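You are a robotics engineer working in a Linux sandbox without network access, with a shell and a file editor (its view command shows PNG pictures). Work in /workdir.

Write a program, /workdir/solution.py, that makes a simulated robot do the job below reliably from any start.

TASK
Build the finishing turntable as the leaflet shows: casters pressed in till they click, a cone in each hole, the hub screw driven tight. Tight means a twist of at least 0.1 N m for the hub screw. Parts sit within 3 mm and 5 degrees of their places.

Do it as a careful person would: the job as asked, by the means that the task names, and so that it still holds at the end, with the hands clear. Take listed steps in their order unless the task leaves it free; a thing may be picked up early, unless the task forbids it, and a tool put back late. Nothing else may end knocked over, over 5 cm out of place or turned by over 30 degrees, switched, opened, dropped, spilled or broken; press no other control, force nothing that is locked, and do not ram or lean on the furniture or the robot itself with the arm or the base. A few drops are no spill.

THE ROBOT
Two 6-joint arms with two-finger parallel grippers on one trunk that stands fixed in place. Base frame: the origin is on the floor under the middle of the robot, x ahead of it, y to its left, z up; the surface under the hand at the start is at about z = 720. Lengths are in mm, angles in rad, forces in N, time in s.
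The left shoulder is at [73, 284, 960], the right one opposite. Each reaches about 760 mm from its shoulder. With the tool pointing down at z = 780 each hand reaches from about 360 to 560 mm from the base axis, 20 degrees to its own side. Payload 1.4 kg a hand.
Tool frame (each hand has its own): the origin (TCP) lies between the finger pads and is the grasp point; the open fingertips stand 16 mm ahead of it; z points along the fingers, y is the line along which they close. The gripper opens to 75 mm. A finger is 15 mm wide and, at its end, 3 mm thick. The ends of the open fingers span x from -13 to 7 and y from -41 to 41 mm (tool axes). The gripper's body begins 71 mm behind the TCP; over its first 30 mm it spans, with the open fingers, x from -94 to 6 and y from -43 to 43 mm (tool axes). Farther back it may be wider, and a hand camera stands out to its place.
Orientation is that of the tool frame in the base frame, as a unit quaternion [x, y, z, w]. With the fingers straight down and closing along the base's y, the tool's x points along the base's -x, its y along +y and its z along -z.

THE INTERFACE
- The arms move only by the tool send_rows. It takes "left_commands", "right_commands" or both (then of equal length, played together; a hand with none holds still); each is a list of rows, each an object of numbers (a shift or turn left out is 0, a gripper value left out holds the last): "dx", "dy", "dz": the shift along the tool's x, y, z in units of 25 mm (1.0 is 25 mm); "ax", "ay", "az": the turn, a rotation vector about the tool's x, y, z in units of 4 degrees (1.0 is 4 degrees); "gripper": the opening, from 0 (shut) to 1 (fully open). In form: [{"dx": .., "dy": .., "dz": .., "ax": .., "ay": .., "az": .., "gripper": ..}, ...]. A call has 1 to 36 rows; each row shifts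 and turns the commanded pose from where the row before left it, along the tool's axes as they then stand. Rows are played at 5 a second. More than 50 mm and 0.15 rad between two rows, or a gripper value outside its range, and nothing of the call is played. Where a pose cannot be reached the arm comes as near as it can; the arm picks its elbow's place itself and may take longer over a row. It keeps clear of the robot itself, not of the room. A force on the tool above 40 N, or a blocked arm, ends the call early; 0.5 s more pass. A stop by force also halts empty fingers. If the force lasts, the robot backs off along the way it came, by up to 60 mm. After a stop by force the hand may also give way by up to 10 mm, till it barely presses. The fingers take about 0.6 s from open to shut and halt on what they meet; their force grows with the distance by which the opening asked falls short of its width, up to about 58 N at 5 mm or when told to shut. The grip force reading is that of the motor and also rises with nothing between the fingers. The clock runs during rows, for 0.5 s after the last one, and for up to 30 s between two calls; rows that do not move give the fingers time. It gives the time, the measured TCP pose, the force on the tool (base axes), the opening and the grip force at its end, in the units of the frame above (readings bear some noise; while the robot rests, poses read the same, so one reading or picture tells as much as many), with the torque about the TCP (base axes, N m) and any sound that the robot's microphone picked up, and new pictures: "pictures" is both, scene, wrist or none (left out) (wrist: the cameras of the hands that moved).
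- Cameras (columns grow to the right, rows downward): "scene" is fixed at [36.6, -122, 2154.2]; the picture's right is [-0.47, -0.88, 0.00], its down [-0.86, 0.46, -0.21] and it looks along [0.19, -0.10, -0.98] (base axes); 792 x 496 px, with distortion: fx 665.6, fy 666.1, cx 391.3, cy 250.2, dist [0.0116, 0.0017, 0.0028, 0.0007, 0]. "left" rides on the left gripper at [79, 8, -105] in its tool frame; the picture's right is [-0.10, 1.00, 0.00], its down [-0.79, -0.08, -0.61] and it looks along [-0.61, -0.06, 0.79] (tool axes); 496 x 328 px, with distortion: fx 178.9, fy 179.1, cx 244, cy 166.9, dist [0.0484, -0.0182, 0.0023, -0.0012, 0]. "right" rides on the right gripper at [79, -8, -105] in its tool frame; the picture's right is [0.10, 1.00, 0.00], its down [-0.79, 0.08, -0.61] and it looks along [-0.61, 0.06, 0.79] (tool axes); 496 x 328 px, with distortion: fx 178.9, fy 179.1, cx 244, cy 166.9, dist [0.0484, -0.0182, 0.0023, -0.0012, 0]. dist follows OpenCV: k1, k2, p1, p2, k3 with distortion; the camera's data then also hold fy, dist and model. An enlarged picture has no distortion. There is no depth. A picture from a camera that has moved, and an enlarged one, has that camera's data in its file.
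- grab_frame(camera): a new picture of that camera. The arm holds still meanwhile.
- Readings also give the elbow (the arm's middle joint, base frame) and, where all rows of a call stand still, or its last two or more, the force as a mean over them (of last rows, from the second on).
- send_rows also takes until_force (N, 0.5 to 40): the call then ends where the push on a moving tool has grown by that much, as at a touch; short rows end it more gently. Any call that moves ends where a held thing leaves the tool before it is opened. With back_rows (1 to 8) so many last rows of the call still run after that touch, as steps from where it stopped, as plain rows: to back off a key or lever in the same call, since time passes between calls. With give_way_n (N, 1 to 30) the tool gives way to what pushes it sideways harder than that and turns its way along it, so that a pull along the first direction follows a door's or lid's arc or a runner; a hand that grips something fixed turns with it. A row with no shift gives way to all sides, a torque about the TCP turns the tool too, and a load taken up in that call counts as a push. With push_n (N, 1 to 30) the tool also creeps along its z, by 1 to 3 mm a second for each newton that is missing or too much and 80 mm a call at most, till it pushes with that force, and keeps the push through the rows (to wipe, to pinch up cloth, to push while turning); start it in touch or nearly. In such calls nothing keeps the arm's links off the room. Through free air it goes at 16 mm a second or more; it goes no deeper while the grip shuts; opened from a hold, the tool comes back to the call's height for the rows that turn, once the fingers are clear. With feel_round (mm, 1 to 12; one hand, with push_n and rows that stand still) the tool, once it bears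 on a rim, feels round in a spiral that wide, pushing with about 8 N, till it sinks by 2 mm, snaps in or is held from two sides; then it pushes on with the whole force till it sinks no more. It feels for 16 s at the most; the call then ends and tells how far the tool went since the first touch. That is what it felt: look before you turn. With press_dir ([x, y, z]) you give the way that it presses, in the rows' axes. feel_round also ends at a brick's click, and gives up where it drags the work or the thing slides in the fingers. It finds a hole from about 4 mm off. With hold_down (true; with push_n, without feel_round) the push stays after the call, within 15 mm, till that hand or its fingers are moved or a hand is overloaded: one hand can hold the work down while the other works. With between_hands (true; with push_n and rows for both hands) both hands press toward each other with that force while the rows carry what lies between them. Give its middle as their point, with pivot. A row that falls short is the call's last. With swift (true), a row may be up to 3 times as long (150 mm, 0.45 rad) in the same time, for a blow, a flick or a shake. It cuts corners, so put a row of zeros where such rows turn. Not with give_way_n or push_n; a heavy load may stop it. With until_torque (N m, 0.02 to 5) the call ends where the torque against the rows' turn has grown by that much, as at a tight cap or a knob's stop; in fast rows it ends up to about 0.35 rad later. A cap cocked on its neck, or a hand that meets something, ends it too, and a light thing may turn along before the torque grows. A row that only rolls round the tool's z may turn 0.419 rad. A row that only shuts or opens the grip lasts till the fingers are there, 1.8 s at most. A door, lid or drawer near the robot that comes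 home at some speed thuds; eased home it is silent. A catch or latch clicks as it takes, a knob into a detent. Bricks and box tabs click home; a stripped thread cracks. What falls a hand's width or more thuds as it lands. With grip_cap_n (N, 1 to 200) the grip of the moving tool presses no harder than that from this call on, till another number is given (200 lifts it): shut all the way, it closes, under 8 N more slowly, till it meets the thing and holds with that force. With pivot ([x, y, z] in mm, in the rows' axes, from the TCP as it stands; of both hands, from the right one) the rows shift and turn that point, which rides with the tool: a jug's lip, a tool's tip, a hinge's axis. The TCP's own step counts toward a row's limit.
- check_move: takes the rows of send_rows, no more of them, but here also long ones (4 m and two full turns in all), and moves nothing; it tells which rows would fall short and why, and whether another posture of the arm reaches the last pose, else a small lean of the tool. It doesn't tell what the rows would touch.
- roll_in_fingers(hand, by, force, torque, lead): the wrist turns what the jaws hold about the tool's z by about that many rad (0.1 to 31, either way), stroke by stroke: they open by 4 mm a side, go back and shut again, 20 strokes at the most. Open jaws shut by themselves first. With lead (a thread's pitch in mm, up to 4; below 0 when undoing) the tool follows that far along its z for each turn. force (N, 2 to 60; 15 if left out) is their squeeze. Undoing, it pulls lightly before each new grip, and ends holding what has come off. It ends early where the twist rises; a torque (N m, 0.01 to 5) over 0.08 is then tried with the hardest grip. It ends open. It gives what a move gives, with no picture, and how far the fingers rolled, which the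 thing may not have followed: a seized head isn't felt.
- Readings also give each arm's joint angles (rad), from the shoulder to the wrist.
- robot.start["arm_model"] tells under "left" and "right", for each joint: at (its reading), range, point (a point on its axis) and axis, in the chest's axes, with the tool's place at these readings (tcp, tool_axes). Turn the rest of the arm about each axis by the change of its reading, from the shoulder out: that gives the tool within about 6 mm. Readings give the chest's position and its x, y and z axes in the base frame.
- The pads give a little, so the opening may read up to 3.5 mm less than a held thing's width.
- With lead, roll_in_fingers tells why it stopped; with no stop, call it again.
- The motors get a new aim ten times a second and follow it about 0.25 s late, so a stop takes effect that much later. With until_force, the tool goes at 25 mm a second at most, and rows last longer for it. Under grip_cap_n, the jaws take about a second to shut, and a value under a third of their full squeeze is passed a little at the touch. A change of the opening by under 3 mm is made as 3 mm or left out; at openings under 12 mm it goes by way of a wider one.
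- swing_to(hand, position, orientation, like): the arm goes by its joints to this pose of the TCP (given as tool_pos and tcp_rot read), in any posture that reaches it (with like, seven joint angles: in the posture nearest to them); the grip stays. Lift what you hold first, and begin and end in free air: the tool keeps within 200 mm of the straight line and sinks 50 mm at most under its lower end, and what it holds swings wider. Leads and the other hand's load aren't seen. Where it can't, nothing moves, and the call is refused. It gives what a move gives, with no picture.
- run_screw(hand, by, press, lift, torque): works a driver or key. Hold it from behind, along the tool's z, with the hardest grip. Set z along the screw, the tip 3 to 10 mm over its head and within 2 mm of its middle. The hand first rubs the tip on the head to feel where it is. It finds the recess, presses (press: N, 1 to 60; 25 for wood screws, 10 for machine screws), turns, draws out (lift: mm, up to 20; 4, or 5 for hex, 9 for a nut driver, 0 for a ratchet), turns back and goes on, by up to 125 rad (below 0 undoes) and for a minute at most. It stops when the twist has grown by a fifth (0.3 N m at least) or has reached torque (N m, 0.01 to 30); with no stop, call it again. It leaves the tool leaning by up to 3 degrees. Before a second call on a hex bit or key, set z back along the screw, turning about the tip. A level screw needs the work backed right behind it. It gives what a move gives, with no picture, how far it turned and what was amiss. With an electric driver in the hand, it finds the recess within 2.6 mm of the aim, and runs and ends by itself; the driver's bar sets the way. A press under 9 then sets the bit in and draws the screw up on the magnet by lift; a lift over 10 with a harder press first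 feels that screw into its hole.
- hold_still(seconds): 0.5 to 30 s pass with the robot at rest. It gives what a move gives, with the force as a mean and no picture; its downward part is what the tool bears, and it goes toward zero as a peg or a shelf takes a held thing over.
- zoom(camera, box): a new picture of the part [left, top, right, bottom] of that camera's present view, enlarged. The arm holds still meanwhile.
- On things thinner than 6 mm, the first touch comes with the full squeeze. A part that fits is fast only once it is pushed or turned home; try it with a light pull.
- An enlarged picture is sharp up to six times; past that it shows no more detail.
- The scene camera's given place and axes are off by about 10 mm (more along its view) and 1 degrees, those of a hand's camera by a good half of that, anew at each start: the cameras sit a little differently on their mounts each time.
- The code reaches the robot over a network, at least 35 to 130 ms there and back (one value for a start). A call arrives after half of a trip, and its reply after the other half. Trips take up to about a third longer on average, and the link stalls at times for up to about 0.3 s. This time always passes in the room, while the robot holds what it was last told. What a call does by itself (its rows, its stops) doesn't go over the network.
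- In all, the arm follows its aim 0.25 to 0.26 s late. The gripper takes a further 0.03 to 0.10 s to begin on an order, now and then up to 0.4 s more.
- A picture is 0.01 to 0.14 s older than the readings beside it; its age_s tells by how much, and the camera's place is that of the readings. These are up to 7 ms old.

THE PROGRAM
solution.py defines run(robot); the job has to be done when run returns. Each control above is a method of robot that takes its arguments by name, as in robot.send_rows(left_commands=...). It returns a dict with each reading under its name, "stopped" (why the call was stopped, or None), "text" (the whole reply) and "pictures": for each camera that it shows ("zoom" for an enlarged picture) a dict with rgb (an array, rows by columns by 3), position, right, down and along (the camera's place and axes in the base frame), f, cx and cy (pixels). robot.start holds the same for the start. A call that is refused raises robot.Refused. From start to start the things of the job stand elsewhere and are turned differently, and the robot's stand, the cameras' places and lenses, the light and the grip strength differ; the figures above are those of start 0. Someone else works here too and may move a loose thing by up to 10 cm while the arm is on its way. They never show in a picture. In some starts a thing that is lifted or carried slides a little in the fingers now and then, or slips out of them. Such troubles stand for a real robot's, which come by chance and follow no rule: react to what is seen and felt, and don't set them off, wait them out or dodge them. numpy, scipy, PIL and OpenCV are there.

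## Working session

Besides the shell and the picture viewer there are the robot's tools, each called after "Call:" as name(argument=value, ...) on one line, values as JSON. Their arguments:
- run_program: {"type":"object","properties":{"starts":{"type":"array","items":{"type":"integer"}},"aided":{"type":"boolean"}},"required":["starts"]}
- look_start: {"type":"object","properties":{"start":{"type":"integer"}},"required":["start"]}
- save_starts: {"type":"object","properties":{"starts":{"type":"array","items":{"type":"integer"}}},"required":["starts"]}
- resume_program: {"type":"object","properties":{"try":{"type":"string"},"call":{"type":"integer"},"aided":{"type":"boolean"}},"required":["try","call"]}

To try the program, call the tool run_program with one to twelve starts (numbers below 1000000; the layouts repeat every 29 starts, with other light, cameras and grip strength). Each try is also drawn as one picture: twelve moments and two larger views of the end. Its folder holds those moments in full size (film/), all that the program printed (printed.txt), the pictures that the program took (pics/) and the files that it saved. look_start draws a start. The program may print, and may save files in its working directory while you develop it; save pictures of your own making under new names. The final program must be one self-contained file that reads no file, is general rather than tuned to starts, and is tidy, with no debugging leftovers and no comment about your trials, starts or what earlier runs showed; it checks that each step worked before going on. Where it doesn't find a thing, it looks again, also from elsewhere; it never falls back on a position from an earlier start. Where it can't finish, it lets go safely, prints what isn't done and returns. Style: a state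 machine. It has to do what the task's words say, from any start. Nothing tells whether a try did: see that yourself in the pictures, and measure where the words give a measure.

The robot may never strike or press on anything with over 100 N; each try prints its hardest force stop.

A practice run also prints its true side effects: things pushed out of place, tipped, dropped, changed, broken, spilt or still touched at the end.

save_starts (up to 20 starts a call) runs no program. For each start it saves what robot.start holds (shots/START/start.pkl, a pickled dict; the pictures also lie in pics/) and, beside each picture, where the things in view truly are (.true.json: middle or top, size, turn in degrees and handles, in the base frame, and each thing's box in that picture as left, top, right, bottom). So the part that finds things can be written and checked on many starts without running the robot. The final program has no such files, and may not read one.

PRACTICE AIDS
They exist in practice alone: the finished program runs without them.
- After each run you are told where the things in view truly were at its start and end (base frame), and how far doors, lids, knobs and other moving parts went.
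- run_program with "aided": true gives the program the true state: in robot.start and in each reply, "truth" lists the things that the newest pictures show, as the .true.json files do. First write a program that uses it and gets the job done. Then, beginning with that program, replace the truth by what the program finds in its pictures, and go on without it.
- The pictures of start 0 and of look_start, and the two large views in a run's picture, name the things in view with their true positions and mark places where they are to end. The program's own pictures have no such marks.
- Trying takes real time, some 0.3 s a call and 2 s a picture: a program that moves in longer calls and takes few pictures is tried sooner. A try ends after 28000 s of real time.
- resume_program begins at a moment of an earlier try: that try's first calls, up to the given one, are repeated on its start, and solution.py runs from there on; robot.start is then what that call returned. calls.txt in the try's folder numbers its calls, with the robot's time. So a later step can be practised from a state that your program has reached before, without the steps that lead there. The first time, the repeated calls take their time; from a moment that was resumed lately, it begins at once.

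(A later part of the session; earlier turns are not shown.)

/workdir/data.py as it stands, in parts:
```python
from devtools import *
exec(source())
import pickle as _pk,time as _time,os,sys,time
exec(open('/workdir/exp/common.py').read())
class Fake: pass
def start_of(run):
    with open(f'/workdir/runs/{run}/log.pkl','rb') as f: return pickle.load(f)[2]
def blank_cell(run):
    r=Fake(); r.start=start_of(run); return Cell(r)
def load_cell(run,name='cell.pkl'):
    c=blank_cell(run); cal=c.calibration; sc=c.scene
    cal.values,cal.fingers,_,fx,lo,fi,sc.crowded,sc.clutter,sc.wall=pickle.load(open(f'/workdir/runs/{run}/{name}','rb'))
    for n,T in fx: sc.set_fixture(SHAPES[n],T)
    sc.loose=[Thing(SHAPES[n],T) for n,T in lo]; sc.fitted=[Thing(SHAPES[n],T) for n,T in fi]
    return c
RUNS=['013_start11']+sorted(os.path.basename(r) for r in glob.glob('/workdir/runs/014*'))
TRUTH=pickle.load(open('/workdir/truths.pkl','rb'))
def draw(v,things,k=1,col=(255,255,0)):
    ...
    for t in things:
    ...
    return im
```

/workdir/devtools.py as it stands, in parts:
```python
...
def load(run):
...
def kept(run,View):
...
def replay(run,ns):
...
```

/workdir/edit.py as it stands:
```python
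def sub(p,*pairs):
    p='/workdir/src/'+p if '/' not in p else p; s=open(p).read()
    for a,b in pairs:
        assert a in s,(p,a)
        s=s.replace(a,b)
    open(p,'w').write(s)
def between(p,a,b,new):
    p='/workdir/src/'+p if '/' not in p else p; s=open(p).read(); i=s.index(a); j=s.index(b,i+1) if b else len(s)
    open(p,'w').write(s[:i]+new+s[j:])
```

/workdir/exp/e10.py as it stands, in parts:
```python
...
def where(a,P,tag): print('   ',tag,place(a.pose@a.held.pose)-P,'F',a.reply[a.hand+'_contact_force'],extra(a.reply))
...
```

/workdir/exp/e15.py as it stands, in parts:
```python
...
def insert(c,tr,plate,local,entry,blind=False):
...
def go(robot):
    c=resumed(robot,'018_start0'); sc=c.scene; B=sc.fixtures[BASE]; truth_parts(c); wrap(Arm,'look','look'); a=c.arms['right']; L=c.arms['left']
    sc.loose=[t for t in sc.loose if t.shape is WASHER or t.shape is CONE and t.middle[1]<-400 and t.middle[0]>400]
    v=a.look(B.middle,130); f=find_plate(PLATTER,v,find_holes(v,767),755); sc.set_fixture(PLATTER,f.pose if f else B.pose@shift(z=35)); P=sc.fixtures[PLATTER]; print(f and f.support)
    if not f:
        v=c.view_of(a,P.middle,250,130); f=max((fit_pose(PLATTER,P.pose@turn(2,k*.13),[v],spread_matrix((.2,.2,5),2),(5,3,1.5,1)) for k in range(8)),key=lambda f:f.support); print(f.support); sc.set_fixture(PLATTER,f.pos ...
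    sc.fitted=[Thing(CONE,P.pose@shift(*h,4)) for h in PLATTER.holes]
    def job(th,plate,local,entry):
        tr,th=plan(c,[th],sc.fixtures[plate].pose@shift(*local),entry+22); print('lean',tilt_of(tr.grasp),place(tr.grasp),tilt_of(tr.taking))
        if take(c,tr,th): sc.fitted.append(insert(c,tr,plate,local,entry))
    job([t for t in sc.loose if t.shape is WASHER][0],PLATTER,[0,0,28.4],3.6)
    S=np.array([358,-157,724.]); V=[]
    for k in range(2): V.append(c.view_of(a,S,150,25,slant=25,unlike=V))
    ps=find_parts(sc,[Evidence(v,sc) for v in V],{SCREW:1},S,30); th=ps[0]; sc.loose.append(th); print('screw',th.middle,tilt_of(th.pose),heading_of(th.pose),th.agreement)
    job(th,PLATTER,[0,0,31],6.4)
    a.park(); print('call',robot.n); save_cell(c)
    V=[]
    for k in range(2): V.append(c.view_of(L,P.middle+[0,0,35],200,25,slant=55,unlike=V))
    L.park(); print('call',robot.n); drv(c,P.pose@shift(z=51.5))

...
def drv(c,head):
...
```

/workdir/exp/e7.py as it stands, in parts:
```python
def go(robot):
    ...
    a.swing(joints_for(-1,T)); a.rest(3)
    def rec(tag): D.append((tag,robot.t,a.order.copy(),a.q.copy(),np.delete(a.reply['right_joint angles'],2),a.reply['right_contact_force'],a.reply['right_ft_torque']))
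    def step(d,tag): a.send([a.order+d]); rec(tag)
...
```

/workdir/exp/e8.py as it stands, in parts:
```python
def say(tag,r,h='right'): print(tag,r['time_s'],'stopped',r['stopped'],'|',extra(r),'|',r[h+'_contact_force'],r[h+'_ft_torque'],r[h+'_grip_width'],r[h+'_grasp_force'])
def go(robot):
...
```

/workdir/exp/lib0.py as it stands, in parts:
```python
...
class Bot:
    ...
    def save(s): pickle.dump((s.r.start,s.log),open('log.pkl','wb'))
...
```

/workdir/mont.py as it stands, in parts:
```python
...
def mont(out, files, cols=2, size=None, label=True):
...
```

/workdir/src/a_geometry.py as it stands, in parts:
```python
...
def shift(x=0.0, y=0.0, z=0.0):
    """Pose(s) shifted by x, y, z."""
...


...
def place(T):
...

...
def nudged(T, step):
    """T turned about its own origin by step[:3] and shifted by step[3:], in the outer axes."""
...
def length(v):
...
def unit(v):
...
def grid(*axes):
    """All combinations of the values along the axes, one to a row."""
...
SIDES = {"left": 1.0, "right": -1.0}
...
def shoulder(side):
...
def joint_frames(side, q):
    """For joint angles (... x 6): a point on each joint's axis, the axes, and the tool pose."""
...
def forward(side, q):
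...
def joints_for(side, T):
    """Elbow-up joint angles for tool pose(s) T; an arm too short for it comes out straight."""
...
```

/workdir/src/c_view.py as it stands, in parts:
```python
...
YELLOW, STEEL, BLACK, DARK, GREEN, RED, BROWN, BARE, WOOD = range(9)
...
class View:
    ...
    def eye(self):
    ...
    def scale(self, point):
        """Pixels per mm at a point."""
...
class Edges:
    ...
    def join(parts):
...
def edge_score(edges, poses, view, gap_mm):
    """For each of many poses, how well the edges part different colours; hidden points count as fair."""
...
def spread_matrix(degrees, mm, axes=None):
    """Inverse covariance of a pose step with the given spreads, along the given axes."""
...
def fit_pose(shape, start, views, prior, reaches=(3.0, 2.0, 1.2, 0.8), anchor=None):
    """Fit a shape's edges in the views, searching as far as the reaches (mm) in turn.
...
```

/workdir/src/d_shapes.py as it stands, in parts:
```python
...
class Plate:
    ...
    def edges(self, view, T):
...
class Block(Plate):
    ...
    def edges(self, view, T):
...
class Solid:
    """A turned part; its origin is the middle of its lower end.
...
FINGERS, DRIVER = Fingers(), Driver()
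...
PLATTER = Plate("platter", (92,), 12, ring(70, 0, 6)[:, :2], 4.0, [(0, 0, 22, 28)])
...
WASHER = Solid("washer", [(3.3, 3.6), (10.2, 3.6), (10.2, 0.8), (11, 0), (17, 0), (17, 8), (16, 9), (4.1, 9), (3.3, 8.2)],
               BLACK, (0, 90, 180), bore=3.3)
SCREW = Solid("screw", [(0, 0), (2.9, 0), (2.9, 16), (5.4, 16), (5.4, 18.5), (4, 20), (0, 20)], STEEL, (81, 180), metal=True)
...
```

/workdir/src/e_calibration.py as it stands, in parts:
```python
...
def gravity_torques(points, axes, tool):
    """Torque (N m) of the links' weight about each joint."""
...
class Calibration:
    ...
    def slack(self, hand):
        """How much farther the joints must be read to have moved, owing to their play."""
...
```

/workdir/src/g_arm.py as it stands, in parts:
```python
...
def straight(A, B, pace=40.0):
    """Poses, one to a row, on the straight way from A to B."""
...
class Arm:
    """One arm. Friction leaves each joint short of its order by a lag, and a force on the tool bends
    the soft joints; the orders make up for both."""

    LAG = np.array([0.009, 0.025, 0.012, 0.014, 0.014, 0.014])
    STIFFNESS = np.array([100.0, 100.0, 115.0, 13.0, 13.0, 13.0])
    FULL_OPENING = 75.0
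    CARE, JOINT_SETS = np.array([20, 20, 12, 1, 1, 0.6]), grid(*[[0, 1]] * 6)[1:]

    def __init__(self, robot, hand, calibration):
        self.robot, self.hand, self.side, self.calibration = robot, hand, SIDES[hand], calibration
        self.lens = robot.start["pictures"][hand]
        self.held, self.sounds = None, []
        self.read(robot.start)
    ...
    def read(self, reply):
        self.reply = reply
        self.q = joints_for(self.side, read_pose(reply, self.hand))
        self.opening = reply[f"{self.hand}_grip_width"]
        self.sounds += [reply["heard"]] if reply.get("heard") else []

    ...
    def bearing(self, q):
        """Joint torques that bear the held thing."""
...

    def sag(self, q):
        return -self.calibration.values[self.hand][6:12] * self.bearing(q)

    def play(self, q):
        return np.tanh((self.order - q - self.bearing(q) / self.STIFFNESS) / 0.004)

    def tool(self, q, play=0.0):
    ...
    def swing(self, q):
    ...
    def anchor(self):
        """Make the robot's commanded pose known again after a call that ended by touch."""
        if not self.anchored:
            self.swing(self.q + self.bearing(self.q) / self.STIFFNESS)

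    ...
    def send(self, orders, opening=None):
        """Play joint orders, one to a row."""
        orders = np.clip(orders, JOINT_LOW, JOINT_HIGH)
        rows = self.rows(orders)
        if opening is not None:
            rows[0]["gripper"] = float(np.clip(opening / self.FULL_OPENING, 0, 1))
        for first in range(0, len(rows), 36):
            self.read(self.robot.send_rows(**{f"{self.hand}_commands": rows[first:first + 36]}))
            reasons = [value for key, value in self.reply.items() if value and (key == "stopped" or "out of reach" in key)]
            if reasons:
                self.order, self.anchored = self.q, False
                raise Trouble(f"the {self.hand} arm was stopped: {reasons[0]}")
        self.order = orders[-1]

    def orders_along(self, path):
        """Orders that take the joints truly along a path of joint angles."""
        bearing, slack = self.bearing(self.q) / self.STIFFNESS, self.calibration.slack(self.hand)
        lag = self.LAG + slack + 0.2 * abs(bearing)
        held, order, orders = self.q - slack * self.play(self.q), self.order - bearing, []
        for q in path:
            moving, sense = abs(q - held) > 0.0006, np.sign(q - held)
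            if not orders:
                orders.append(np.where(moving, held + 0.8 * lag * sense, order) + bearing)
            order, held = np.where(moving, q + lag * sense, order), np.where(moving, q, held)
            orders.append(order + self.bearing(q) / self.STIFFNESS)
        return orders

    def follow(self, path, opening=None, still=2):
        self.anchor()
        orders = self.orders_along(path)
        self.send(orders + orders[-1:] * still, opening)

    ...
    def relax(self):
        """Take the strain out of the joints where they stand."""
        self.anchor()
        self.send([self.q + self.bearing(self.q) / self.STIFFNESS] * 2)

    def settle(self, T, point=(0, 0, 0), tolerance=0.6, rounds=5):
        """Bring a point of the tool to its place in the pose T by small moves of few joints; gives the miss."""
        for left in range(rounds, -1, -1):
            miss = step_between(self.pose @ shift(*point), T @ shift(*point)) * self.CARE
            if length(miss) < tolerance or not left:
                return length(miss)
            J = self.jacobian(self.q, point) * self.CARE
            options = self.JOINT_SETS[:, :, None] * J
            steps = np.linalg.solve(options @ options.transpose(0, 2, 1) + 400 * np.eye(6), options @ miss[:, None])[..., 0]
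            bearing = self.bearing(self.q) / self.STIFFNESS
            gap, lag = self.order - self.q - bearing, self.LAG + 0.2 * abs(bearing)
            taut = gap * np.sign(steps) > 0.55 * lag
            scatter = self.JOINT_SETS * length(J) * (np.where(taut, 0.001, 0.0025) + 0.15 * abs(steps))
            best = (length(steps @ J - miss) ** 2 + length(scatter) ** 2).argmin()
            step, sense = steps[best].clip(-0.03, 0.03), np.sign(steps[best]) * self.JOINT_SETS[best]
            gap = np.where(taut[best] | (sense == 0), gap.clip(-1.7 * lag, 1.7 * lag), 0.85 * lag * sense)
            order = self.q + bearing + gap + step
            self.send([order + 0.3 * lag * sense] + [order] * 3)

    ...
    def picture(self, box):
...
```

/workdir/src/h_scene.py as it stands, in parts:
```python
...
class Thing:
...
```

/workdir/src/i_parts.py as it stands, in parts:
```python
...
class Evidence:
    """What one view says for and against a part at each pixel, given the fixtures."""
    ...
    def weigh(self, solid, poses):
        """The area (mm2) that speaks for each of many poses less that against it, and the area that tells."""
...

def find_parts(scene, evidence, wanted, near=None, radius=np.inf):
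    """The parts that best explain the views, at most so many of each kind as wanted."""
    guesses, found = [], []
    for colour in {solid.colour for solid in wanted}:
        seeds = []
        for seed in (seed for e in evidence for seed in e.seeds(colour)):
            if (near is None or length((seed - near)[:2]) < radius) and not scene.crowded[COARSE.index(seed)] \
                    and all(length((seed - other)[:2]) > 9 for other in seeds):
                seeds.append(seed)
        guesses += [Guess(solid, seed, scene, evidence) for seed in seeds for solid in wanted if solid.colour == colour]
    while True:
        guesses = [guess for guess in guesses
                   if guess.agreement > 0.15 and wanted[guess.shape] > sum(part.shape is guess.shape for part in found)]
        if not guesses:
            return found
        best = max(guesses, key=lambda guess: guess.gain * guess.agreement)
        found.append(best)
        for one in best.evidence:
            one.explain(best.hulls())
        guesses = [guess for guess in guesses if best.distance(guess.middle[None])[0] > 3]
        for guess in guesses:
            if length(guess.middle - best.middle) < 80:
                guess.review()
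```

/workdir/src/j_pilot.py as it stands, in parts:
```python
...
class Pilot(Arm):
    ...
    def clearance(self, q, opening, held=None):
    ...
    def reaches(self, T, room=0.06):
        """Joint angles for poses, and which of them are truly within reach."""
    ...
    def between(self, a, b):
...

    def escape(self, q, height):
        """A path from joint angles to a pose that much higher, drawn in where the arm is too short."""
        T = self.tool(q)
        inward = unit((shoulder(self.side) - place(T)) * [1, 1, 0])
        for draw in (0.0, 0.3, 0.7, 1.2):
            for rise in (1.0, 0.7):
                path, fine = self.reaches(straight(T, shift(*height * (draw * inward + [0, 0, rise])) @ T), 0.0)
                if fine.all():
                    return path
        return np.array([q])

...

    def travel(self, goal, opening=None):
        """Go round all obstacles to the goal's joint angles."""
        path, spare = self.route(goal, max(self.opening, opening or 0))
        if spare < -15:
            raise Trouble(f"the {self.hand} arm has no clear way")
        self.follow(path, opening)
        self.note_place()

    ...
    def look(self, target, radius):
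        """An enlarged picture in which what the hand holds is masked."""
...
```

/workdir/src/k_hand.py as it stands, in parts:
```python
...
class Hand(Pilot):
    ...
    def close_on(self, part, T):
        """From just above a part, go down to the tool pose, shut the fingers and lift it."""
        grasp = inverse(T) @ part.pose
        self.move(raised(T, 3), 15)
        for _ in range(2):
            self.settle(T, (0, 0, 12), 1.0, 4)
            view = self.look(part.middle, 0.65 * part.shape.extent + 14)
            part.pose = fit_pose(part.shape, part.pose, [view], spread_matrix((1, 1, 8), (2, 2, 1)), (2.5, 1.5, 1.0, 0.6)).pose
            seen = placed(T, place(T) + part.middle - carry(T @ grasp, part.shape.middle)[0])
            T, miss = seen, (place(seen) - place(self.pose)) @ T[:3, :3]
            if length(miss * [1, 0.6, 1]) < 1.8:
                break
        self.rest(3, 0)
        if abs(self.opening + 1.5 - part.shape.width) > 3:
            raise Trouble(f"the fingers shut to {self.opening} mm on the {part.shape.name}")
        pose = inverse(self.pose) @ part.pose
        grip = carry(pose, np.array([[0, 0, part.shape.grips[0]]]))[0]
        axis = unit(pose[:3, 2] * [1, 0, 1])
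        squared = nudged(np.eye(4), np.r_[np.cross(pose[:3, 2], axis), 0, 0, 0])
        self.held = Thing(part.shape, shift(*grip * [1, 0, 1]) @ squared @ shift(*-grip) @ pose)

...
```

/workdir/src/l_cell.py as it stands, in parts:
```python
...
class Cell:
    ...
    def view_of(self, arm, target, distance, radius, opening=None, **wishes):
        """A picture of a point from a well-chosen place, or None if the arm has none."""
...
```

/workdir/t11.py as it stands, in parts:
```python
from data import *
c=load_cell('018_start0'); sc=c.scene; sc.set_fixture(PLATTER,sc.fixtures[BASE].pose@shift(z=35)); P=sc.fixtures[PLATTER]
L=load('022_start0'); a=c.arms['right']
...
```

```bash
cd /workdir; python - <<'E'
from edit import *
between('j_pilot.py','    def escape(','    def travel(','''    def escapes(self, q, height):
        """Paths from joint angles to a pose that much higher: straight up, or also drawn in or out."""
        T = self.tool(q)
        inward = unit((shoulder(self.side) - place(T)) * [1, 1, 0])
        for drift in (0 * inward, 0.3 * inward, [0.3, 0, 0], 0.7 * inward, [0.7, 0, -0.2], inward - [0, 0, 0.3]):
            path, fine = self.reaches(straight(T, shift(*height * (drift + np.array([0, 0, 1]))) @ T), 0.0)
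            if fine.all():
                yield path
        yield np.array([q])

    def route(self, goal, opening):
        """The lowest way to the goal's joint angles that keeps clear, and by how much it does."""
        ends = np.array([self.q, goal])
        tight, spots = self.clearance(ends, opening, self.held), place(self.tool(ends))

        def spare(path):
            dense = np.concatenate([path, (path[1:] + path[:-1]) / 2])
            gone = length(place(self.tool(dense))[:, None] - spots)
            needed = np.minimum((np.minimum(tight, 30) - 3 + 0.2 * np.maximum(gone - 25, 0)).min(1), 25)
            return (self.clearance(dense, opening, self.held) - needed).min()

        def first_clear(paths):
            best = None
            for path in paths:
                trial = path, spare(path)
                best = trial if best is None or trial[1] > best[1] else best
                if best[1] >= 0:
                    break
            return best

        def by_level(level):
            up, down = (first_clear(self.escapes(q, level - z))[0] if level > z + 10 else np.array([q])
                        for q, z in zip(ends, spots[:, 2]))
            return np.concatenate([up[len(up) < 2:], self.between(up[-1], down[-1]), down[-2::-1], [goal]])

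        return first_clear(by_level(level) for level in [0, *range(810, 1200, 45)])

''')
sub('i_parts.py',('''def find_parts(''','''def relocate(scene, part, view, span=9.0):
    """Fit a part anew in a view that may show it some millimetres off. Gives its pose, the share of it
    that is in sight, and how far that share agrees with the picture."""
    evidence, solid = Evidence(view, scene), part.shape
    across = np.linspace(-span, span, 15)
    offsets = grid(across, across, [0]) @ view.pose[:3, :3].T
    poses = shift(*offsets.T) @ part.pose
    gain, area = evidence.weigh(solid, poses)
    whole = solid.areas.sum() / 4
    merit = gain / whole + edge_score(solid.edges(view, part.pose), poses, view, 1.0) - 0.1 * (length(offsets) / span) ** 2
    if np.median(area) < 0.25 * whole:
        return part.pose, 0.0, 1.0
    pose = fit_pose(solid, poses[merit.argmax()], [view], spread_matrix((1, 1, 8), (3, 3, 1.5)), (1.8, 1.2, 0.8, 0.6), part.pose).pose
    (gain,), (area,) = evidence.weigh(solid, pose[None])
    return pose, area / whole, gain / (area + 1)


def find_parts('''))
sub('k_hand.py',("""            part.pose = fit_pose(part.shape, part.pose, [view], spread_matrix((1, 1, 8), (2, 2, 1)), (2.5, 1.5, 1.0, 0.6)).pose
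""","""            part.pose, shown, agreement = relocate(self.scene, part, view)
            print("relocate", shown, agreement)
"""))
s=open('exp/e15.py').read()
s=s.replace("""    job([t for t in sc.loose if t.shape is WASHER][0],PLATTER,[0,0,28.4],3.6)
""","""    sc.loose=[t for t in sc.loose if t.shape is not WASHER]; sc.fitted.append(Thing(WASHER,P.pose@shift(z=28.4)))
""").replace("    v=a.look(B.middle,130); f=find","    v=c.view_of(a,B.middle,250,130); f=find")
open('exp/e17.py','w').write(s)
E
python t11.py | head -2; sed -n '590,600p' runs/022_start0/calls.txt | cut -c1-120; python build.py exp/common.py exp/e17.py
```

```text
[ 0.66  0.36  2.48 -0.13  2.13  0.98] [ 0.55  0.71  1.86  1.19  2.07 -0.57] [12.13 15.33]
3.0
1963 lines
```

```bash
cd /workdir; wc -l runs/022_start0/calls.txt; tail -28 runs/022_start0/calls.txt | cut -c1-120
```

```text
566 runs/022_start0/calls.txt
539 792.2 s send_rows
540 793.2 s send_rows
541 794.8 s send_rows
542 795.7 s send_rows
543 796.9 s send_rows
544 797.0 s zoom
545 798.8 s send_rows
546 803.3 s send_rows
547 803.3 s zoom
548 808.2 s send_rows
549 808.3 s zoom
550 811.8 s send_rows
551 811.8 s zoom
552 815.4 s send_rows
553 817.4 s send_rows
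554 818.7 s send_rows
555 820.1 s send_rows
556 821.5 s send_rows
557 822.9 s send_rows
558 822.9 s zoom
559 824.3 s send_rows
560 825.7 s send_rows
561 827.0 s send_rows
562 828.4 s send_rows
563 828.5 s zoom
564 829.9 s send_rows
565 831.7 s send_rows
566 831.7 s zoom
```

Call:
resume_program(try="022_start0", call=546, aided=true)

```text
start 0: the program ran to its end; ended at 939 s after 76 calls; force stops 0; side effects: tt tool power is still touched; picture: runs/023_start0/film.png
truly, at the start (base frame, mm): turntable base middle [307.0, -278.0, 753.0], turned -97.0 degrees; bronze sleeve middle [296.0, -105.0, 743.0], turned -159.0 degrees; turntable platter middle [468.0, 76.0, 734.0], turned 76.0 degrees; hub washer middle [234.0, -39.0, 724.0], turned 177.0 degrees; painting cone middle [497.0, -128.0, 743.0], turned -64.0 degrees; painting cone middle [590.0, -493.0, 730.0], turned 121.0 degrees; painting cone middle [595.0, -528.0, 743.0], turned 140.0 degrees; painting cone middle [568.0, -197.0, 743.0], turned 105.0 degrees; painting cone middle [507.0, -596.0, 743.0], turned 40.0 degrees; painting cone middle [340.0, -625.0, 743.0], turned 41.0 degrees; ball caster middle [307.0, -571.0, 732.0], turned -16.0 degrees; ball caster middle [412.0, -153.0, 732.0], turned 96.0 degrees; ball caster middle [458.0, -255.0, 732.0], turned 107.0 degrees; ball caster middle [445.0, -327.0, 732.0], turned 103.0 degrees; ball caster middle [499.0, -281.0, 732.0], turned 5.0 degrees; ball caster middle [227.0, -523.0, 732.0], turned -143.0 degrees
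truly, at the end (base frame, mm): turntable base middle [307.0, -278.0, 753.0], turned -97.0 degrees; turntable platter middle [307.0, -278.0, 769.0], turned 70.0 degrees; hub washer middle [308.0, -279.0, 788.0], turned 83.0 degrees; painting cone middle [238.0, -290.0, 782.0], turned -20.0 degrees; painting cone middle [590.0, -493.0, 730.0], turned 121.0 degrees; painting cone middle [595.0, -528.0, 743.0], turned 140.0 degrees; painting cone middle [352.0, -332.0, 782.0], turned 88.0 degrees; painting cone middle [507.0, -596.0, 743.0], turned 40.0 degrees; painting cone middle [284.0, -344.0, 782.0], turned 46.0 degrees; hub screw middle [307.0, -278.0, 793.0], turned 50.0 degrees; green electric screwdriver middle [310.0, -278.0, 968.0], turned -89.0 degrees; green electric screwdriver direction bar middle [305.0, -278.0, 917.0], slid to 5.0 (shut -5.0, open 5.0); green electric screwdriver shaft middle [309.0, -278.0, 864.0], turned to 0.0 degrees (shut 0.0, open 360.0); tusk wedge middle [292.0, 250.0, 728.0], turned -90.0 degrees
truly, parts that move: green electric screwdriver direction bar slides from -5 (shut) to 5 (open) mm: 5 at the start, 5 to 5 on the way, 5 at the end; green electric screwdriver shaft turns from 0 (shut) to 360 (open) degrees: -0 at the start, -0 to -0 on the way, 0 at the end
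```

```bash
cd /workdir; sed 's/  */ /g; s/np.float64//g' runs/023_start0/out.txt | head -80;  python mont.py view/a.png 5 330 $(ls runs/023_start0/pics/*.png | tail -n +5)
```

```text
None
0.6990331351852155
screw [ 360.4 -162.78 723.77] 80.98928746890738 159.64803053600386 1.1025677207659372
== screw right cost 10.5 cpu 0.9 t 819.7
lean 135.0 [-10.57 0. 25.37] 144.01071253109262
relocate 0.3534613712724221 0.7455687932188205
relocate 0.3693992153375628 0.9256693251359575
 held [ 0.75 -0. 0.58] then [-0.86 -0.01 -0.22] [-0.49 2.22] 0.46 9.3
 far [1. 0.8 0.9] -0.0° s0.70 i0.36
 peck s0.68 [ 0.1 -0.1 -0.1] 0.0° s0.70 i0.35 n 5 hover [0. 0.1 1.6] down [ 0.1 -0. -2. ] -1.0 press [ 0.7 0.1 -4. ] 1.0
 home [-0.9 -0.6 -1.4] [-1. -0. 4.] []
 left []
call 45
call 51
driver grip 198 55 0.06966261728609793 0.019103141112129653 [-0.24 0.5 1.69 -0.01 1.39 -0.07] [ 0.13 -0.8 2.46 0.52 1.66 0.12]
fit [ 0. -0.01 -0.01 -1.8 0.16 0.58] 0.6758628193487108
settle 1.2964038312682982
opening 42.0 call 60
lifted [-7.23 5.43 69.19] [ 1. 0. -5.] []
settle 4.707516134183372 [-4.35 -0.46 9.1 ]
call 76
```

View /workdir/view/a.png

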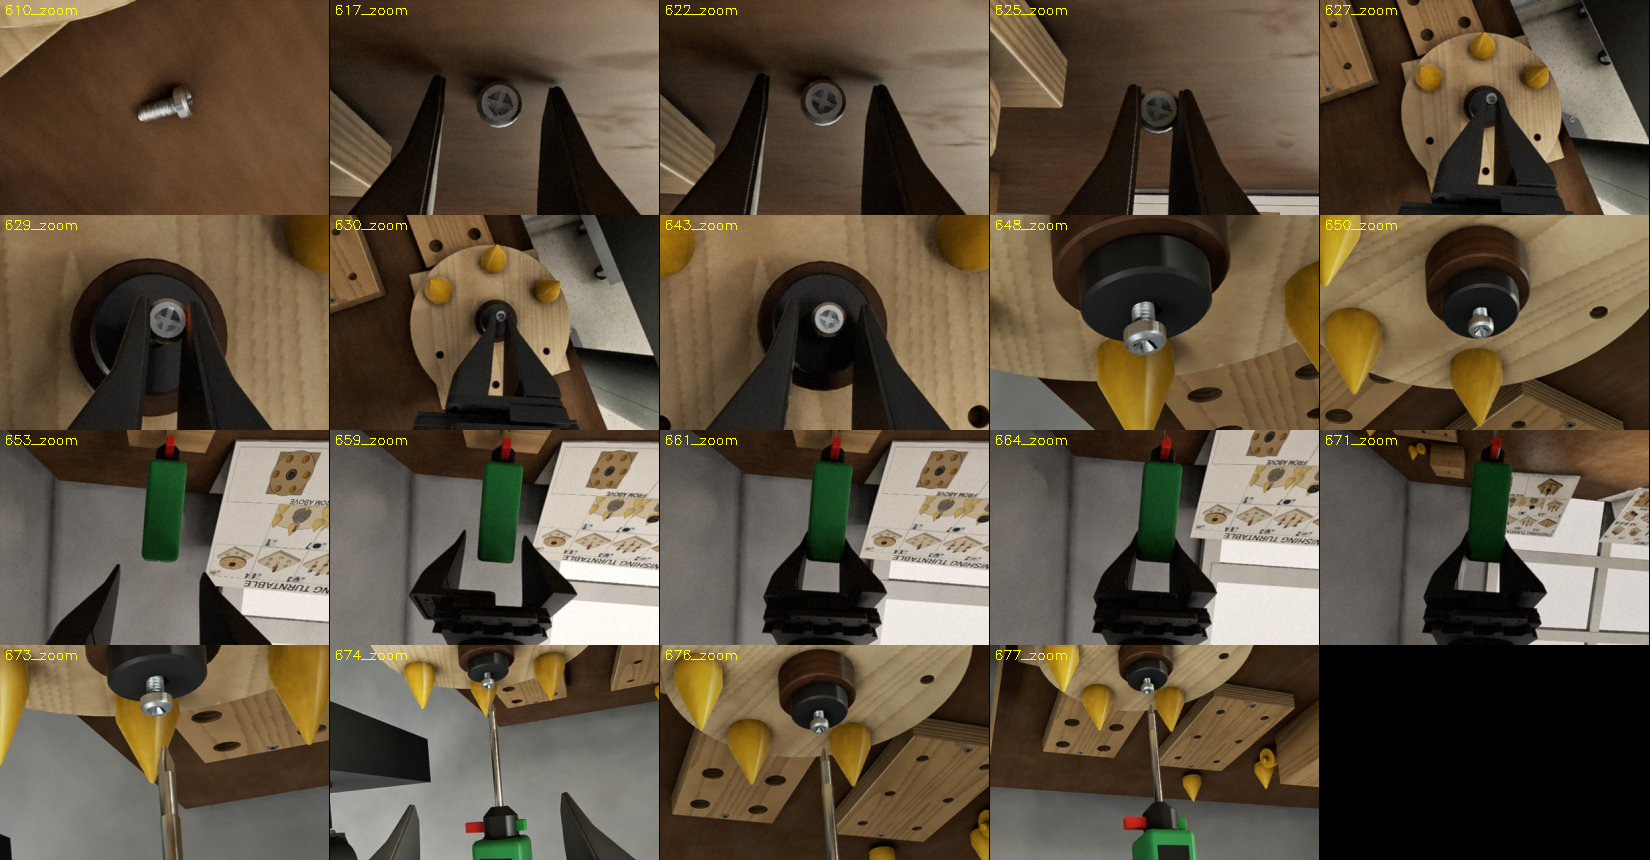

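```bash
cd /workdir; cat > t12.py <<'E'
from data import *
V=[v for v in kept('023_start0',View) if v.tag=='tip']; ims=[]
BIT=Solid("bit",[(0,0),(0.6,0),(2.5,6),(2.5,18),(3.3,19),(3.3,80),(0,80)],STEEL,(0,),metal=True)
for v in V[::2]:
    tip,head=v.more['tip'],v.more['head']; S=Thing(SCREW,head@shift(z=-23)); B=Thing(BIT,tip)
    S.pose=fit_pose(SCREW,S.pose,[v],spread_matrix(2,3),(4,2.5,1.5,1,.6)).pose; B.pose=fit_pose(BIT,B.pose,[v],spread_matrix(1,(5,5,1)),(8,5,3,1.5,1)).pose
    print(place(S.pose),place(B.pose),place(tip),v.eye,v.scale(place(tip)))
    ims.append(cv2.resize(v.rgb[...,::-1],None,fx=2,fy=2,interpolation=cv2.INTER_CUBIC)[:,300:700]); ims.append(draw(v,[S,B],2)[:,300:700])
mont('view/a.png',ims,4)
E
python t12.py
```

```text
[ 307.45 -281.96  783.57] [ 304.04 -293.78  816.46] [ 303.92 -284.1   815.06] [378.21 -48.7  901.98] 4.415413790336662
[ 306.7  -284.04  783.77] [ 308.58 -285.71  814.8 ] [ 303.92 -284.1   815.06] [ 152.45   83.59 1047.48] 2.5549630808588213
```

View /workdir/view/a.png

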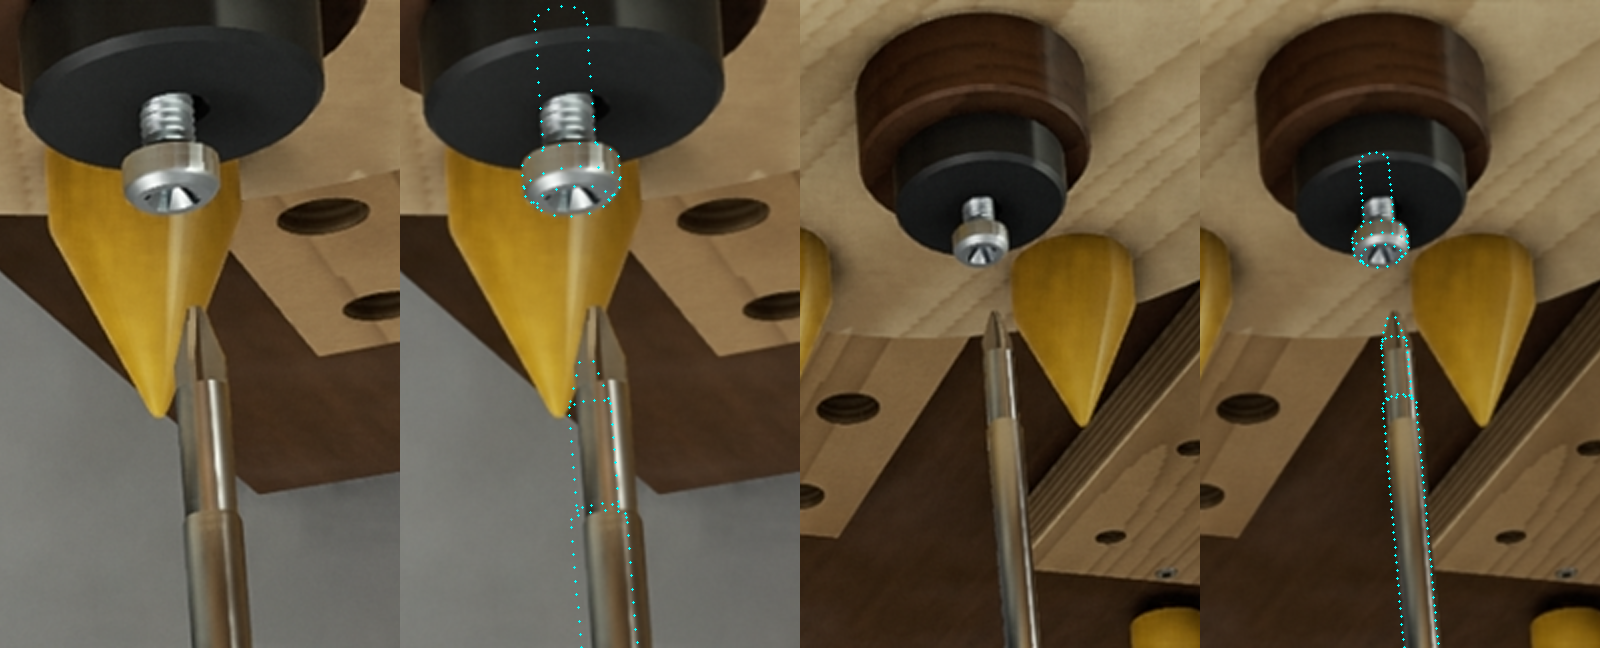

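```bash
cd /workdir; python - <<'E'
import sys; sys.path.insert(0,'/workdir')
from data import *
np.set_printoptions(precision=3)
c=load_cell('018_start0'); a=c.arms['right']; H=pickle.load(open('runs/023_start0/drv.pkl','rb'))[0]; a.held=Thing(DRIVER,H)
for i,h,o,q,pq,r,k in replay('023_start0',globals()):
    if h=='right' and i>58: print(i,'dq',q-pq,'gap',o-q-a.bearing(q)/a.STIFFNESS,'bear',a.bearing(q)/a.STIFFNESS,place(a.tool(q)@H).round(1),r['right_contact_force'])
E
```

```text
60 dq [ 0.    -0.    -0.001  0.001  0.     0.   ] gap [ 0.008  0.001 -0.001  0.068  0.015  0.008] bear [ 0.    -0.023 -0.015 -0.058 -0.006  0.002] [ 594.5 -410.9  724.8] [-0.6, 0.1, -0.4]
62 dq [ 0.    -0.073 -0.197  0.28  -0.015  0.002] gap [ 0.009 -0.032 -0.032  0.021 -0.003  0.005] bear [ 0.    -0.023 -0.016 -0.057 -0.006  0.002] [ 591.3 -405.4  796.9] [0.6, 0.1, -4.9]
64 dq [ 0.368 -1.203  0.801  0.383  0.281  0.195] gap [0.011 0.003 0.012 0.02  0.015 0.008] bear [ 0.    -0.01  -0.016 -0.06   0.001  0.002] [ 307.8 -282.3  842.5] [1.2, -1.8, -1.4]
65 dq [ 0.011  0.035  0.08  -0.086  0.011 -0.009] gap [-0.001  0.009  0.018 -0.016  0.004 -0.014] bear [ 0.    -0.01  -0.016 -0.057  0.001  0.002] [ 310.3 -284.   816. ] [-0.2, -1.1, -1.4]
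66 dq [-0.003 -0.038  0.004  0.011 -0.001 -0.001] gap [ 0.002  0.002  0.013  0.023  0.005 -0.013] bear [ 0.    -0.01  -0.016 -0.059  0.001  0.002] [ 310.  -284.8  821. ] [1.5, -0.8, -1.7]
67 dq [-0.002 -0.     0.01   0.003 -0.004  0.012] gap [0.004 0.002 0.012 0.018 0.009 0.006] bear [ 0.    -0.01  -0.016 -0.058  0.001  0.002] [ 305.6 -282.4  816.3] [0.7, -0.5, -1.9]
68 dq [ 0.002 -0.033  0.002  0.003  0.004  0.003] gap [0.003 0.003 0.01  0.017 0.008 0.003] bear [ 0.    -0.01  -0.016 -0.06   0.001  0.002] [ 308.2 -282.4  822.4] [0.4, -0.2, -2.4]
69 dq [-0.     0.036 -0.001  0.002  0.003 -0.   ] gap [0.003 0.002 0.011 0.012 0.009 0.004] bear [ 0.    -0.01  -0.016 -0.057  0.001  0.002] [ 303.1 -283.9  814.3] [0.4, -1.6, -2.7]
```

```bash
cd /workdir; cat > t13.py <<'E'
from data import *
np.set_printoptions(precision=4)
R=[]
runs=[os.path.basename(r) for r in sorted(glob.glob('runs/01[3-9]*')+glob.glob('runs/02[023]*'))]
for run in runs:
    if not os.path.exists(f'runs/{run}/log.pkl'): continue
    last={}
    for i,h,o,q,pq,r,k in replay(run,globals()):
        rows=k.get(h+'_commands'); po=last.get(h); last[h]=o
        if not rows or po is None or r[h+'_grip_width']>41 and r[h+'_grasp_force']>20: continue
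        s=SIDES[h]; T=forward(s,po); O=[po]
        for row in rows:
            T=T@nudged(np.eye(4),np.r_[np.radians([row.get(a,0)*4 for a in('ax','ay','az')]),[row.get(a,0)*25 for a in('dx','dy','dz')]]); O.append(joints_for(s,T))
        O=np.array(O); D=np.diff(O,axis=0)
        if abs(D[-2:]).max()>1e-5 or abs(r[h+'_contact_force'][2])>4: continue
        tau=gravity_torques(*joint_frames(s,q))
        for j in range(6):
            d=D[:,j]; big=d[abs(d)>2e-4]
            mono=len(big) and (np.sign(big[-8:])==np.sign(big[-1])).all()
            settle=len(rows)==4 and abs(q[j]-pq[j])>.002
            if mono and abs(big[-8:].sum())>.05 and abs(q[j]-pq[j])>.01: R.append((j,np.sign(big[-1]),tau[j],o[j]-q[j],0,int(run.split('start')[1])))
            elif settle: R.append((j,np.sign(q[j]-pq[j]),tau[j],o[j]-q[j],1,int(run.split('start')[1])))
R=np.array(R); np.save('lag.npy',R)
for kind in(0,1):
  for j in range(6):
    m=(R[:,0]==j)&(R[:,4]==kind); _,s,t,g,_,st=R[m].T
    A=np.c_[s,s*abs(t),np.ones_like(s),t]; x=np.linalg.lstsq(A,g,rcond=None)[0]; x0=np.linalg.lstsq(A[:,:1],g,rcond=None)[0]
    print(kind,j,m.sum(),'tau',np.percentile(t,[5,50,95]),'coef',x,'res',(g-A@x).std().round(4),'const',x0,(g-A[:,:1]@x0).std().round(4))
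E
python t13.py
```

```text
0 0 107 tau [0. 0. 0.] coef [0.0075 0.     0.0001 0.    ] res 0.003 const [0.0075] 0.003
0 1 209 tau [ 3.4054  8.144  12.1856] coef [ 0.0095  0.0016  0.0013 -0.0007] res 0.009 const [0.0211] 0.0101
0 2 149 tau [3.3658 4.7498 5.5024] coef [ 0.0108  0.0011  0.0076 -0.002 ] res 0.008 const [0.0158] 0.0081
0 3 213 tau [-0.4582  0.1014  0.7223] coef [ 0.0112  0.0046 -0.0022  0.0044] res 0.0117 const [0.0125] 0.0118
0 4 83 tau [-0.1457  0.0082  0.2447] coef [ 0.0124  0.0251 -0.0006 -0.0069] res 0.0033 const [0.0146] 0.0041
0 5 115 tau [-0.  0.  0.] coef [ 0.0123  0.      0.     -0.    ] res 0.0037 const [0.0123] 0.0037
1 0 29 tau [0. 0. 0.] coef [0.0048 0.     0.0051 0.    ] res 0.0059 const [0.0057] 0.0059
1 1 123 tau [ 3.6981  9.2757 12.8112] coef [ 0.0181 -0.0001  0.0028 -0.0011] res 0.0137 const [0.0181] 0.0142
1 2 106 tau [2.4503 3.9275 5.28  ] coef [ 0.0141 -0.0023 -0.0086  0.0038] res 0.0158 const [0.0072] 0.0163
1 3 137 tau [-0.5304  0.0044  0.4667] coef [-0.002  -0.0046 -0.0095  0.0159] res 0.0216 const [-0.0001] 0.0225
1 4 69 tau [-0.0284  0.012   0.1951] coef [ 0.0077  0.02   -0.0013 -0.0043] res 0.0061 const [0.0086] 0.0062
1 5 173 tau [-0.  0.  0.] coef [ 0.0087  0.      0.0031 -0.    ] res 0.0056 const [0.009] 0.0056
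```

```bash
cd /workdir; python - <<'E'
import numpy as np
np.set_printoptions(precision=4,suppress=True)
R=np.load('lag.npy')
for j,bins in ((1,[-5,2,4,6,8,10,12,16]),(2,[0,3,4,5,7]),(3,[-1,-.3,0,.3,.6,1.5])):
  for lo,hi in zip(bins,bins[1:]):
    out=[]
    for kind in(0,1):
      for s in(1,-1):
        m=(R[:,0]==j)&(R[:,2]>=lo)&(R[:,2]<hi)&(R[:,1]==s)&(R[:,4]==kind)
        out.append('%3d %s'%(m.sum(),np.percentile(s*R[m,3]*1e3,[20,50,80]).round(0) if m.sum() else '-'))
    print(j,lo,hi,' | '.join(o.ljust(22) for o in out))
for st in np.unique(R[:,5]):
    m=(R[:,0]==1)&(R[:,5]==st)&(R[:,4]==0); print(st,m.sum(),np.median(R[m,1]*R[m,3]/(0.004+.0022*abs(R[m,2]))))
E
```

```text
1 -5 2   0 -                  |   0 -                  |   0 -                  |   0 -                 
1 2 4   2 [ 9. 10. 12.]      |  24 [12. 16. 18.]      |   4 [5. 5. 5.]         |   6 [ 9. 15. 20.]     
1 4 6  12 [11. 16. 19.]      |  13 [16. 22. 28.]      |   2 [ 5.  7. 10.]      |  14 [19. 22. 27.]     
1 6 8  26 [12. 15. 20.]      |  26 [21. 25. 27.]      |   5 [10. 11. 14.]      |  18 [19. 23. 25.]     
1 8 10  24 [16. 20. 23.]      |  14 [27. 29. 31.]      |   9 [12. 14. 19.]      |  10 [22. 23. 25.]     
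1 10 12  42 [12. 21. 25.]      |  11 [30. 32. 35.]      |  15 [16. 20. 23.]      |  19 [26. 29. 32.]     
1 12 16  11 [17. 24. 32.]      |   4 [31. 35. 41.]      |  10 [-39. -17.  21.]   |  11 [24. 32. 41.]     
2 0 3   2 [16. 18. 20.]      |   0 -                  |  16 [ 7. 10. 13.]      |   3 [4. 6. 8.]        
2 3 4  15 [ 9. 12. 17.]      |   8 [10. 16. 22.]      |  24 [ 8. 11. 13.]      |  13 [-14.   7.  10.]  
2 4 5  53 [ 9. 15. 21.]      |  28 [11. 20. 23.]      |  31 [ 2.  9. 18.]      |  12 [-23.   5.  18.]  
2 5 7  20 [ 9. 13. 16.]      |  23 [14. 18. 29.]      |   2 [ 0. 34. 67.]      |   5 [-47.  12.  18.]  
3 -1 -0.3   6 [12. 13. 15.]      |  10 [ 7.  9. 15.]      |  11 [-96. -92.  10.]   |  14 [ 6.  7. 10.]     
3 -0.3 0  34 [ 6. 11. 12.]      |  34 [10. 16. 19.]      |  10 [-16.   0.   8.]   |  28 [ 6. 10. 13.]     
3 0 0.3  26 [ 9. 12. 15.]      |  37 [ 6. 12. 19.]      |  20 [-6.  8. 11.]      |  40 [1. 6. 8.]        
3 0.3 0.6  22 [ 8. 15. 21.]      |  25 [ 8. 12. 16.]      |   4 [-30. -24. -14.]   |   4 [0. 2. 3.]        
3 0.6 1.5   4 [17. 21. 21.]      |  15 [13. 16. 20.]      |   3 [10. 13. 14.]      |   3 [ 7. 13. 17.]     
0.0 144 0.9748547402745045
7.0 32 1.0488650195245524
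11.0 1 0.703599481557892
14.0 32 1.061175891681509
17.0 0 nan
numpy/_core/fromnumeric.py:3860: RuntimeWarning: Mean of empty slice.
  return _methods._mean(a, axis=axis, dtype=dtype,
numpy/_core/_methods.py:144: RuntimeWarning: invalid value encountered in scalar divide
  ret = ret.dtype.type(ret / rcount)
```

```bash
cd /workdir; python - <<'E'
from edit import *
sub('g_arm.py',
("""    LAG = np.array([0.009, 0.025, 0.012, 0.014, 0.014, 0.014])
""","""    LEAST_LAG, FRICTION, DROOP = np.array([0.008, 0.0055, 0.005, 0.011, 0.012, 0.013]), 0.18, 0.055
"""),
("""    def sag(self, q):""","""    def strain(self, q):
        \"\"\"How far the orders must lie from the joints to hold them still, and by how much friction makes them lag.\"\"\"
        weight, bearing = gravity_torques(*joint_frames(self.side, q)), self.bearing(q)
        return (bearing - self.DROOP * weight) / self.STIFFNESS, self.LEAST_LAG + self.FRICTION * abs(weight - bearing) / self.STIFFNESS

    def sag(self, q):"""),
("np.tanh((self.order - q - self.bearing(q) / self.STIFFNESS) / 0.004)","np.tanh((self.order - q - self.strain(q)[0]) / 0.004)"),
("self.swing(self.q + self.bearing(self.q) / self.STIFFNESS)","self.swing(self.q + self.strain(self.q)[0])"),
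("self.send([self.q + self.bearing(self.q) / self.STIFFNESS] * 2)","self.send([self.q + self.strain(self.q)[0]] * 2)"),
("""            bearing = self.bearing(self.q) / self.STIFFNESS
            gap, lag = self.order - self.q - bearing, self.LAG + 0.2 * abs(bearing)
""","""            strain, lag = self.strain(self.q)
            gap = self.order - self.q - strain
"""),
("order = self.q + bearing + gap + step","order = self.q + strain + gap + step"))
between('g_arm.py',"        bearing, slack = self.bearing","    def follow(","""        slack, (strain, lag) = self.calibration.slack(self.hand), self.strain(self.q)
        held, order, orders = self.q - slack * self.play(self.q), self.order - strain, []
        for q, strain, lag in zip(path, *self.strain(np.array(path))):
            moving, sense = abs(q - held) > 0.0006, np.sign(q - held)
            if not orders:
                orders.append(np.where(moving, held + 0.8 * (lag + slack) * sense, order) + self.strain(self.q)[0])
            order, held = np.where(moving, q + (lag + slack) * sense, order), np.where(moving, q, held)
            orders.append(order + strain)
        return orders

""")
sub('g_arm.py',("        slack, (strain, lag) = self.calibration.slack(self.hand), self.strain(self.q)\n        held, order, orders = self.q - slack * self.play(self.q), self.order - strain, []",
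"        slack, first = self.calibration.slack(self.hand), self.strain(self.q)[0]\n        held, order, orders = self.q - slack * self.play(self.q), self.order - first, []"),(" + self.strain(self.q)[0])\n            order, held"," + first)\n            order, held"))
E
cat > t12.py <<'E'
from data import *
V=[v for v in kept('023_start0',View) if v.tag=='tip']; ims=[]
BIT=Solid("bit",[(0,0),(0.8,0),(2.8,8.5),(2.8,24.5),(3.4,25),(3.4,88),(8,88),(14,97),(14,114),(0,114)],STEEL,(0,),metal=True)
for v in V:
    tip,head=v.more['tip'],v.more['head']; S=Thing(SCREW,head@shift(z=-23)); B=Thing(BIT,tip)
    S.pose=fit_pose(SCREW,S.pose,[v],spread_matrix(2,(3,3,.3)),(4,2.5,1.5,1,.6)).pose
    t0=time.time(); sight=unit((place(tip)-v.eye)*[1,1,0]); side=np.cross([0,0,1],sight)
    poses=np.array([nudged(tip,np.r_[sight*np.radians(l),side*o]) for o,l in grid(np.arange(-12,12,.4),np.arange(-3,3.1,.4))])
    E=BIT.edges(v,tip); E=E[abs(E.tangents[:,2])>.5]; sc=edge_score(E,poses,v,.6); k=sc.argmax(); print(sc.max(),np.sort(sc.reshape(60,-1).max(1))[::-1][:8],k//16,k%16,time.time()-t0)
    f=fit_pose(BIT,poses[k],[v],spread_matrix(1,(1,1,2)),(1.5,1,.6)); B.pose=f.pose
    print(place(S.pose),place(B.pose),f.support,(place(B.pose)-place(S.pose@shift(z=20)))@side,v.scale(place(tip)))
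    ims.append(draw(v,[S,B],2)[:,300:700])
mont('view/a.png',ims,4)
E
python t12.py
```

```text
0.4524236270170029 [0.45 0.45 0.44 0.43 0.43 0.43 0.43 0.41] 39 5 0.1000051498413086
[ 307.07 -283.22  783.  ] [ 307.62 -285.15  814.99] 0.5066199272002718 1.1190975458587504 4.415413790336662
0.6645056327493685 [0.66 0.66 0.66 0.63 0.63 0.6  0.58 0.57] 40 6 0.09705448150634766
[ 306.94 -282.99  782.96] [ 307.64 -284.56  815.2 ] 0.462107021570366 1.13579491716072 1.820646999464369
0.6502897528784137 [0.65 0.65 0.63 0.63 0.6  0.58 0.56 0.54] 40 7 0.09803509712219238
[ 307.14 -285.08  782.98] [ 307.84 -282.58  815.03] 0.6154150878224521 1.6015116425718796 2.5549630808588213
0.7711363336017417 [0.77 0.77 0.75 0.75 0.71 0.68 0.66 0.65] 40 7 0.09735798835754395
[ 307.09 -284.92  782.98] [ 307.8  -282.62  815.05] 0.45755778581571865 1.5683961259056394 1.8098190961439804
```

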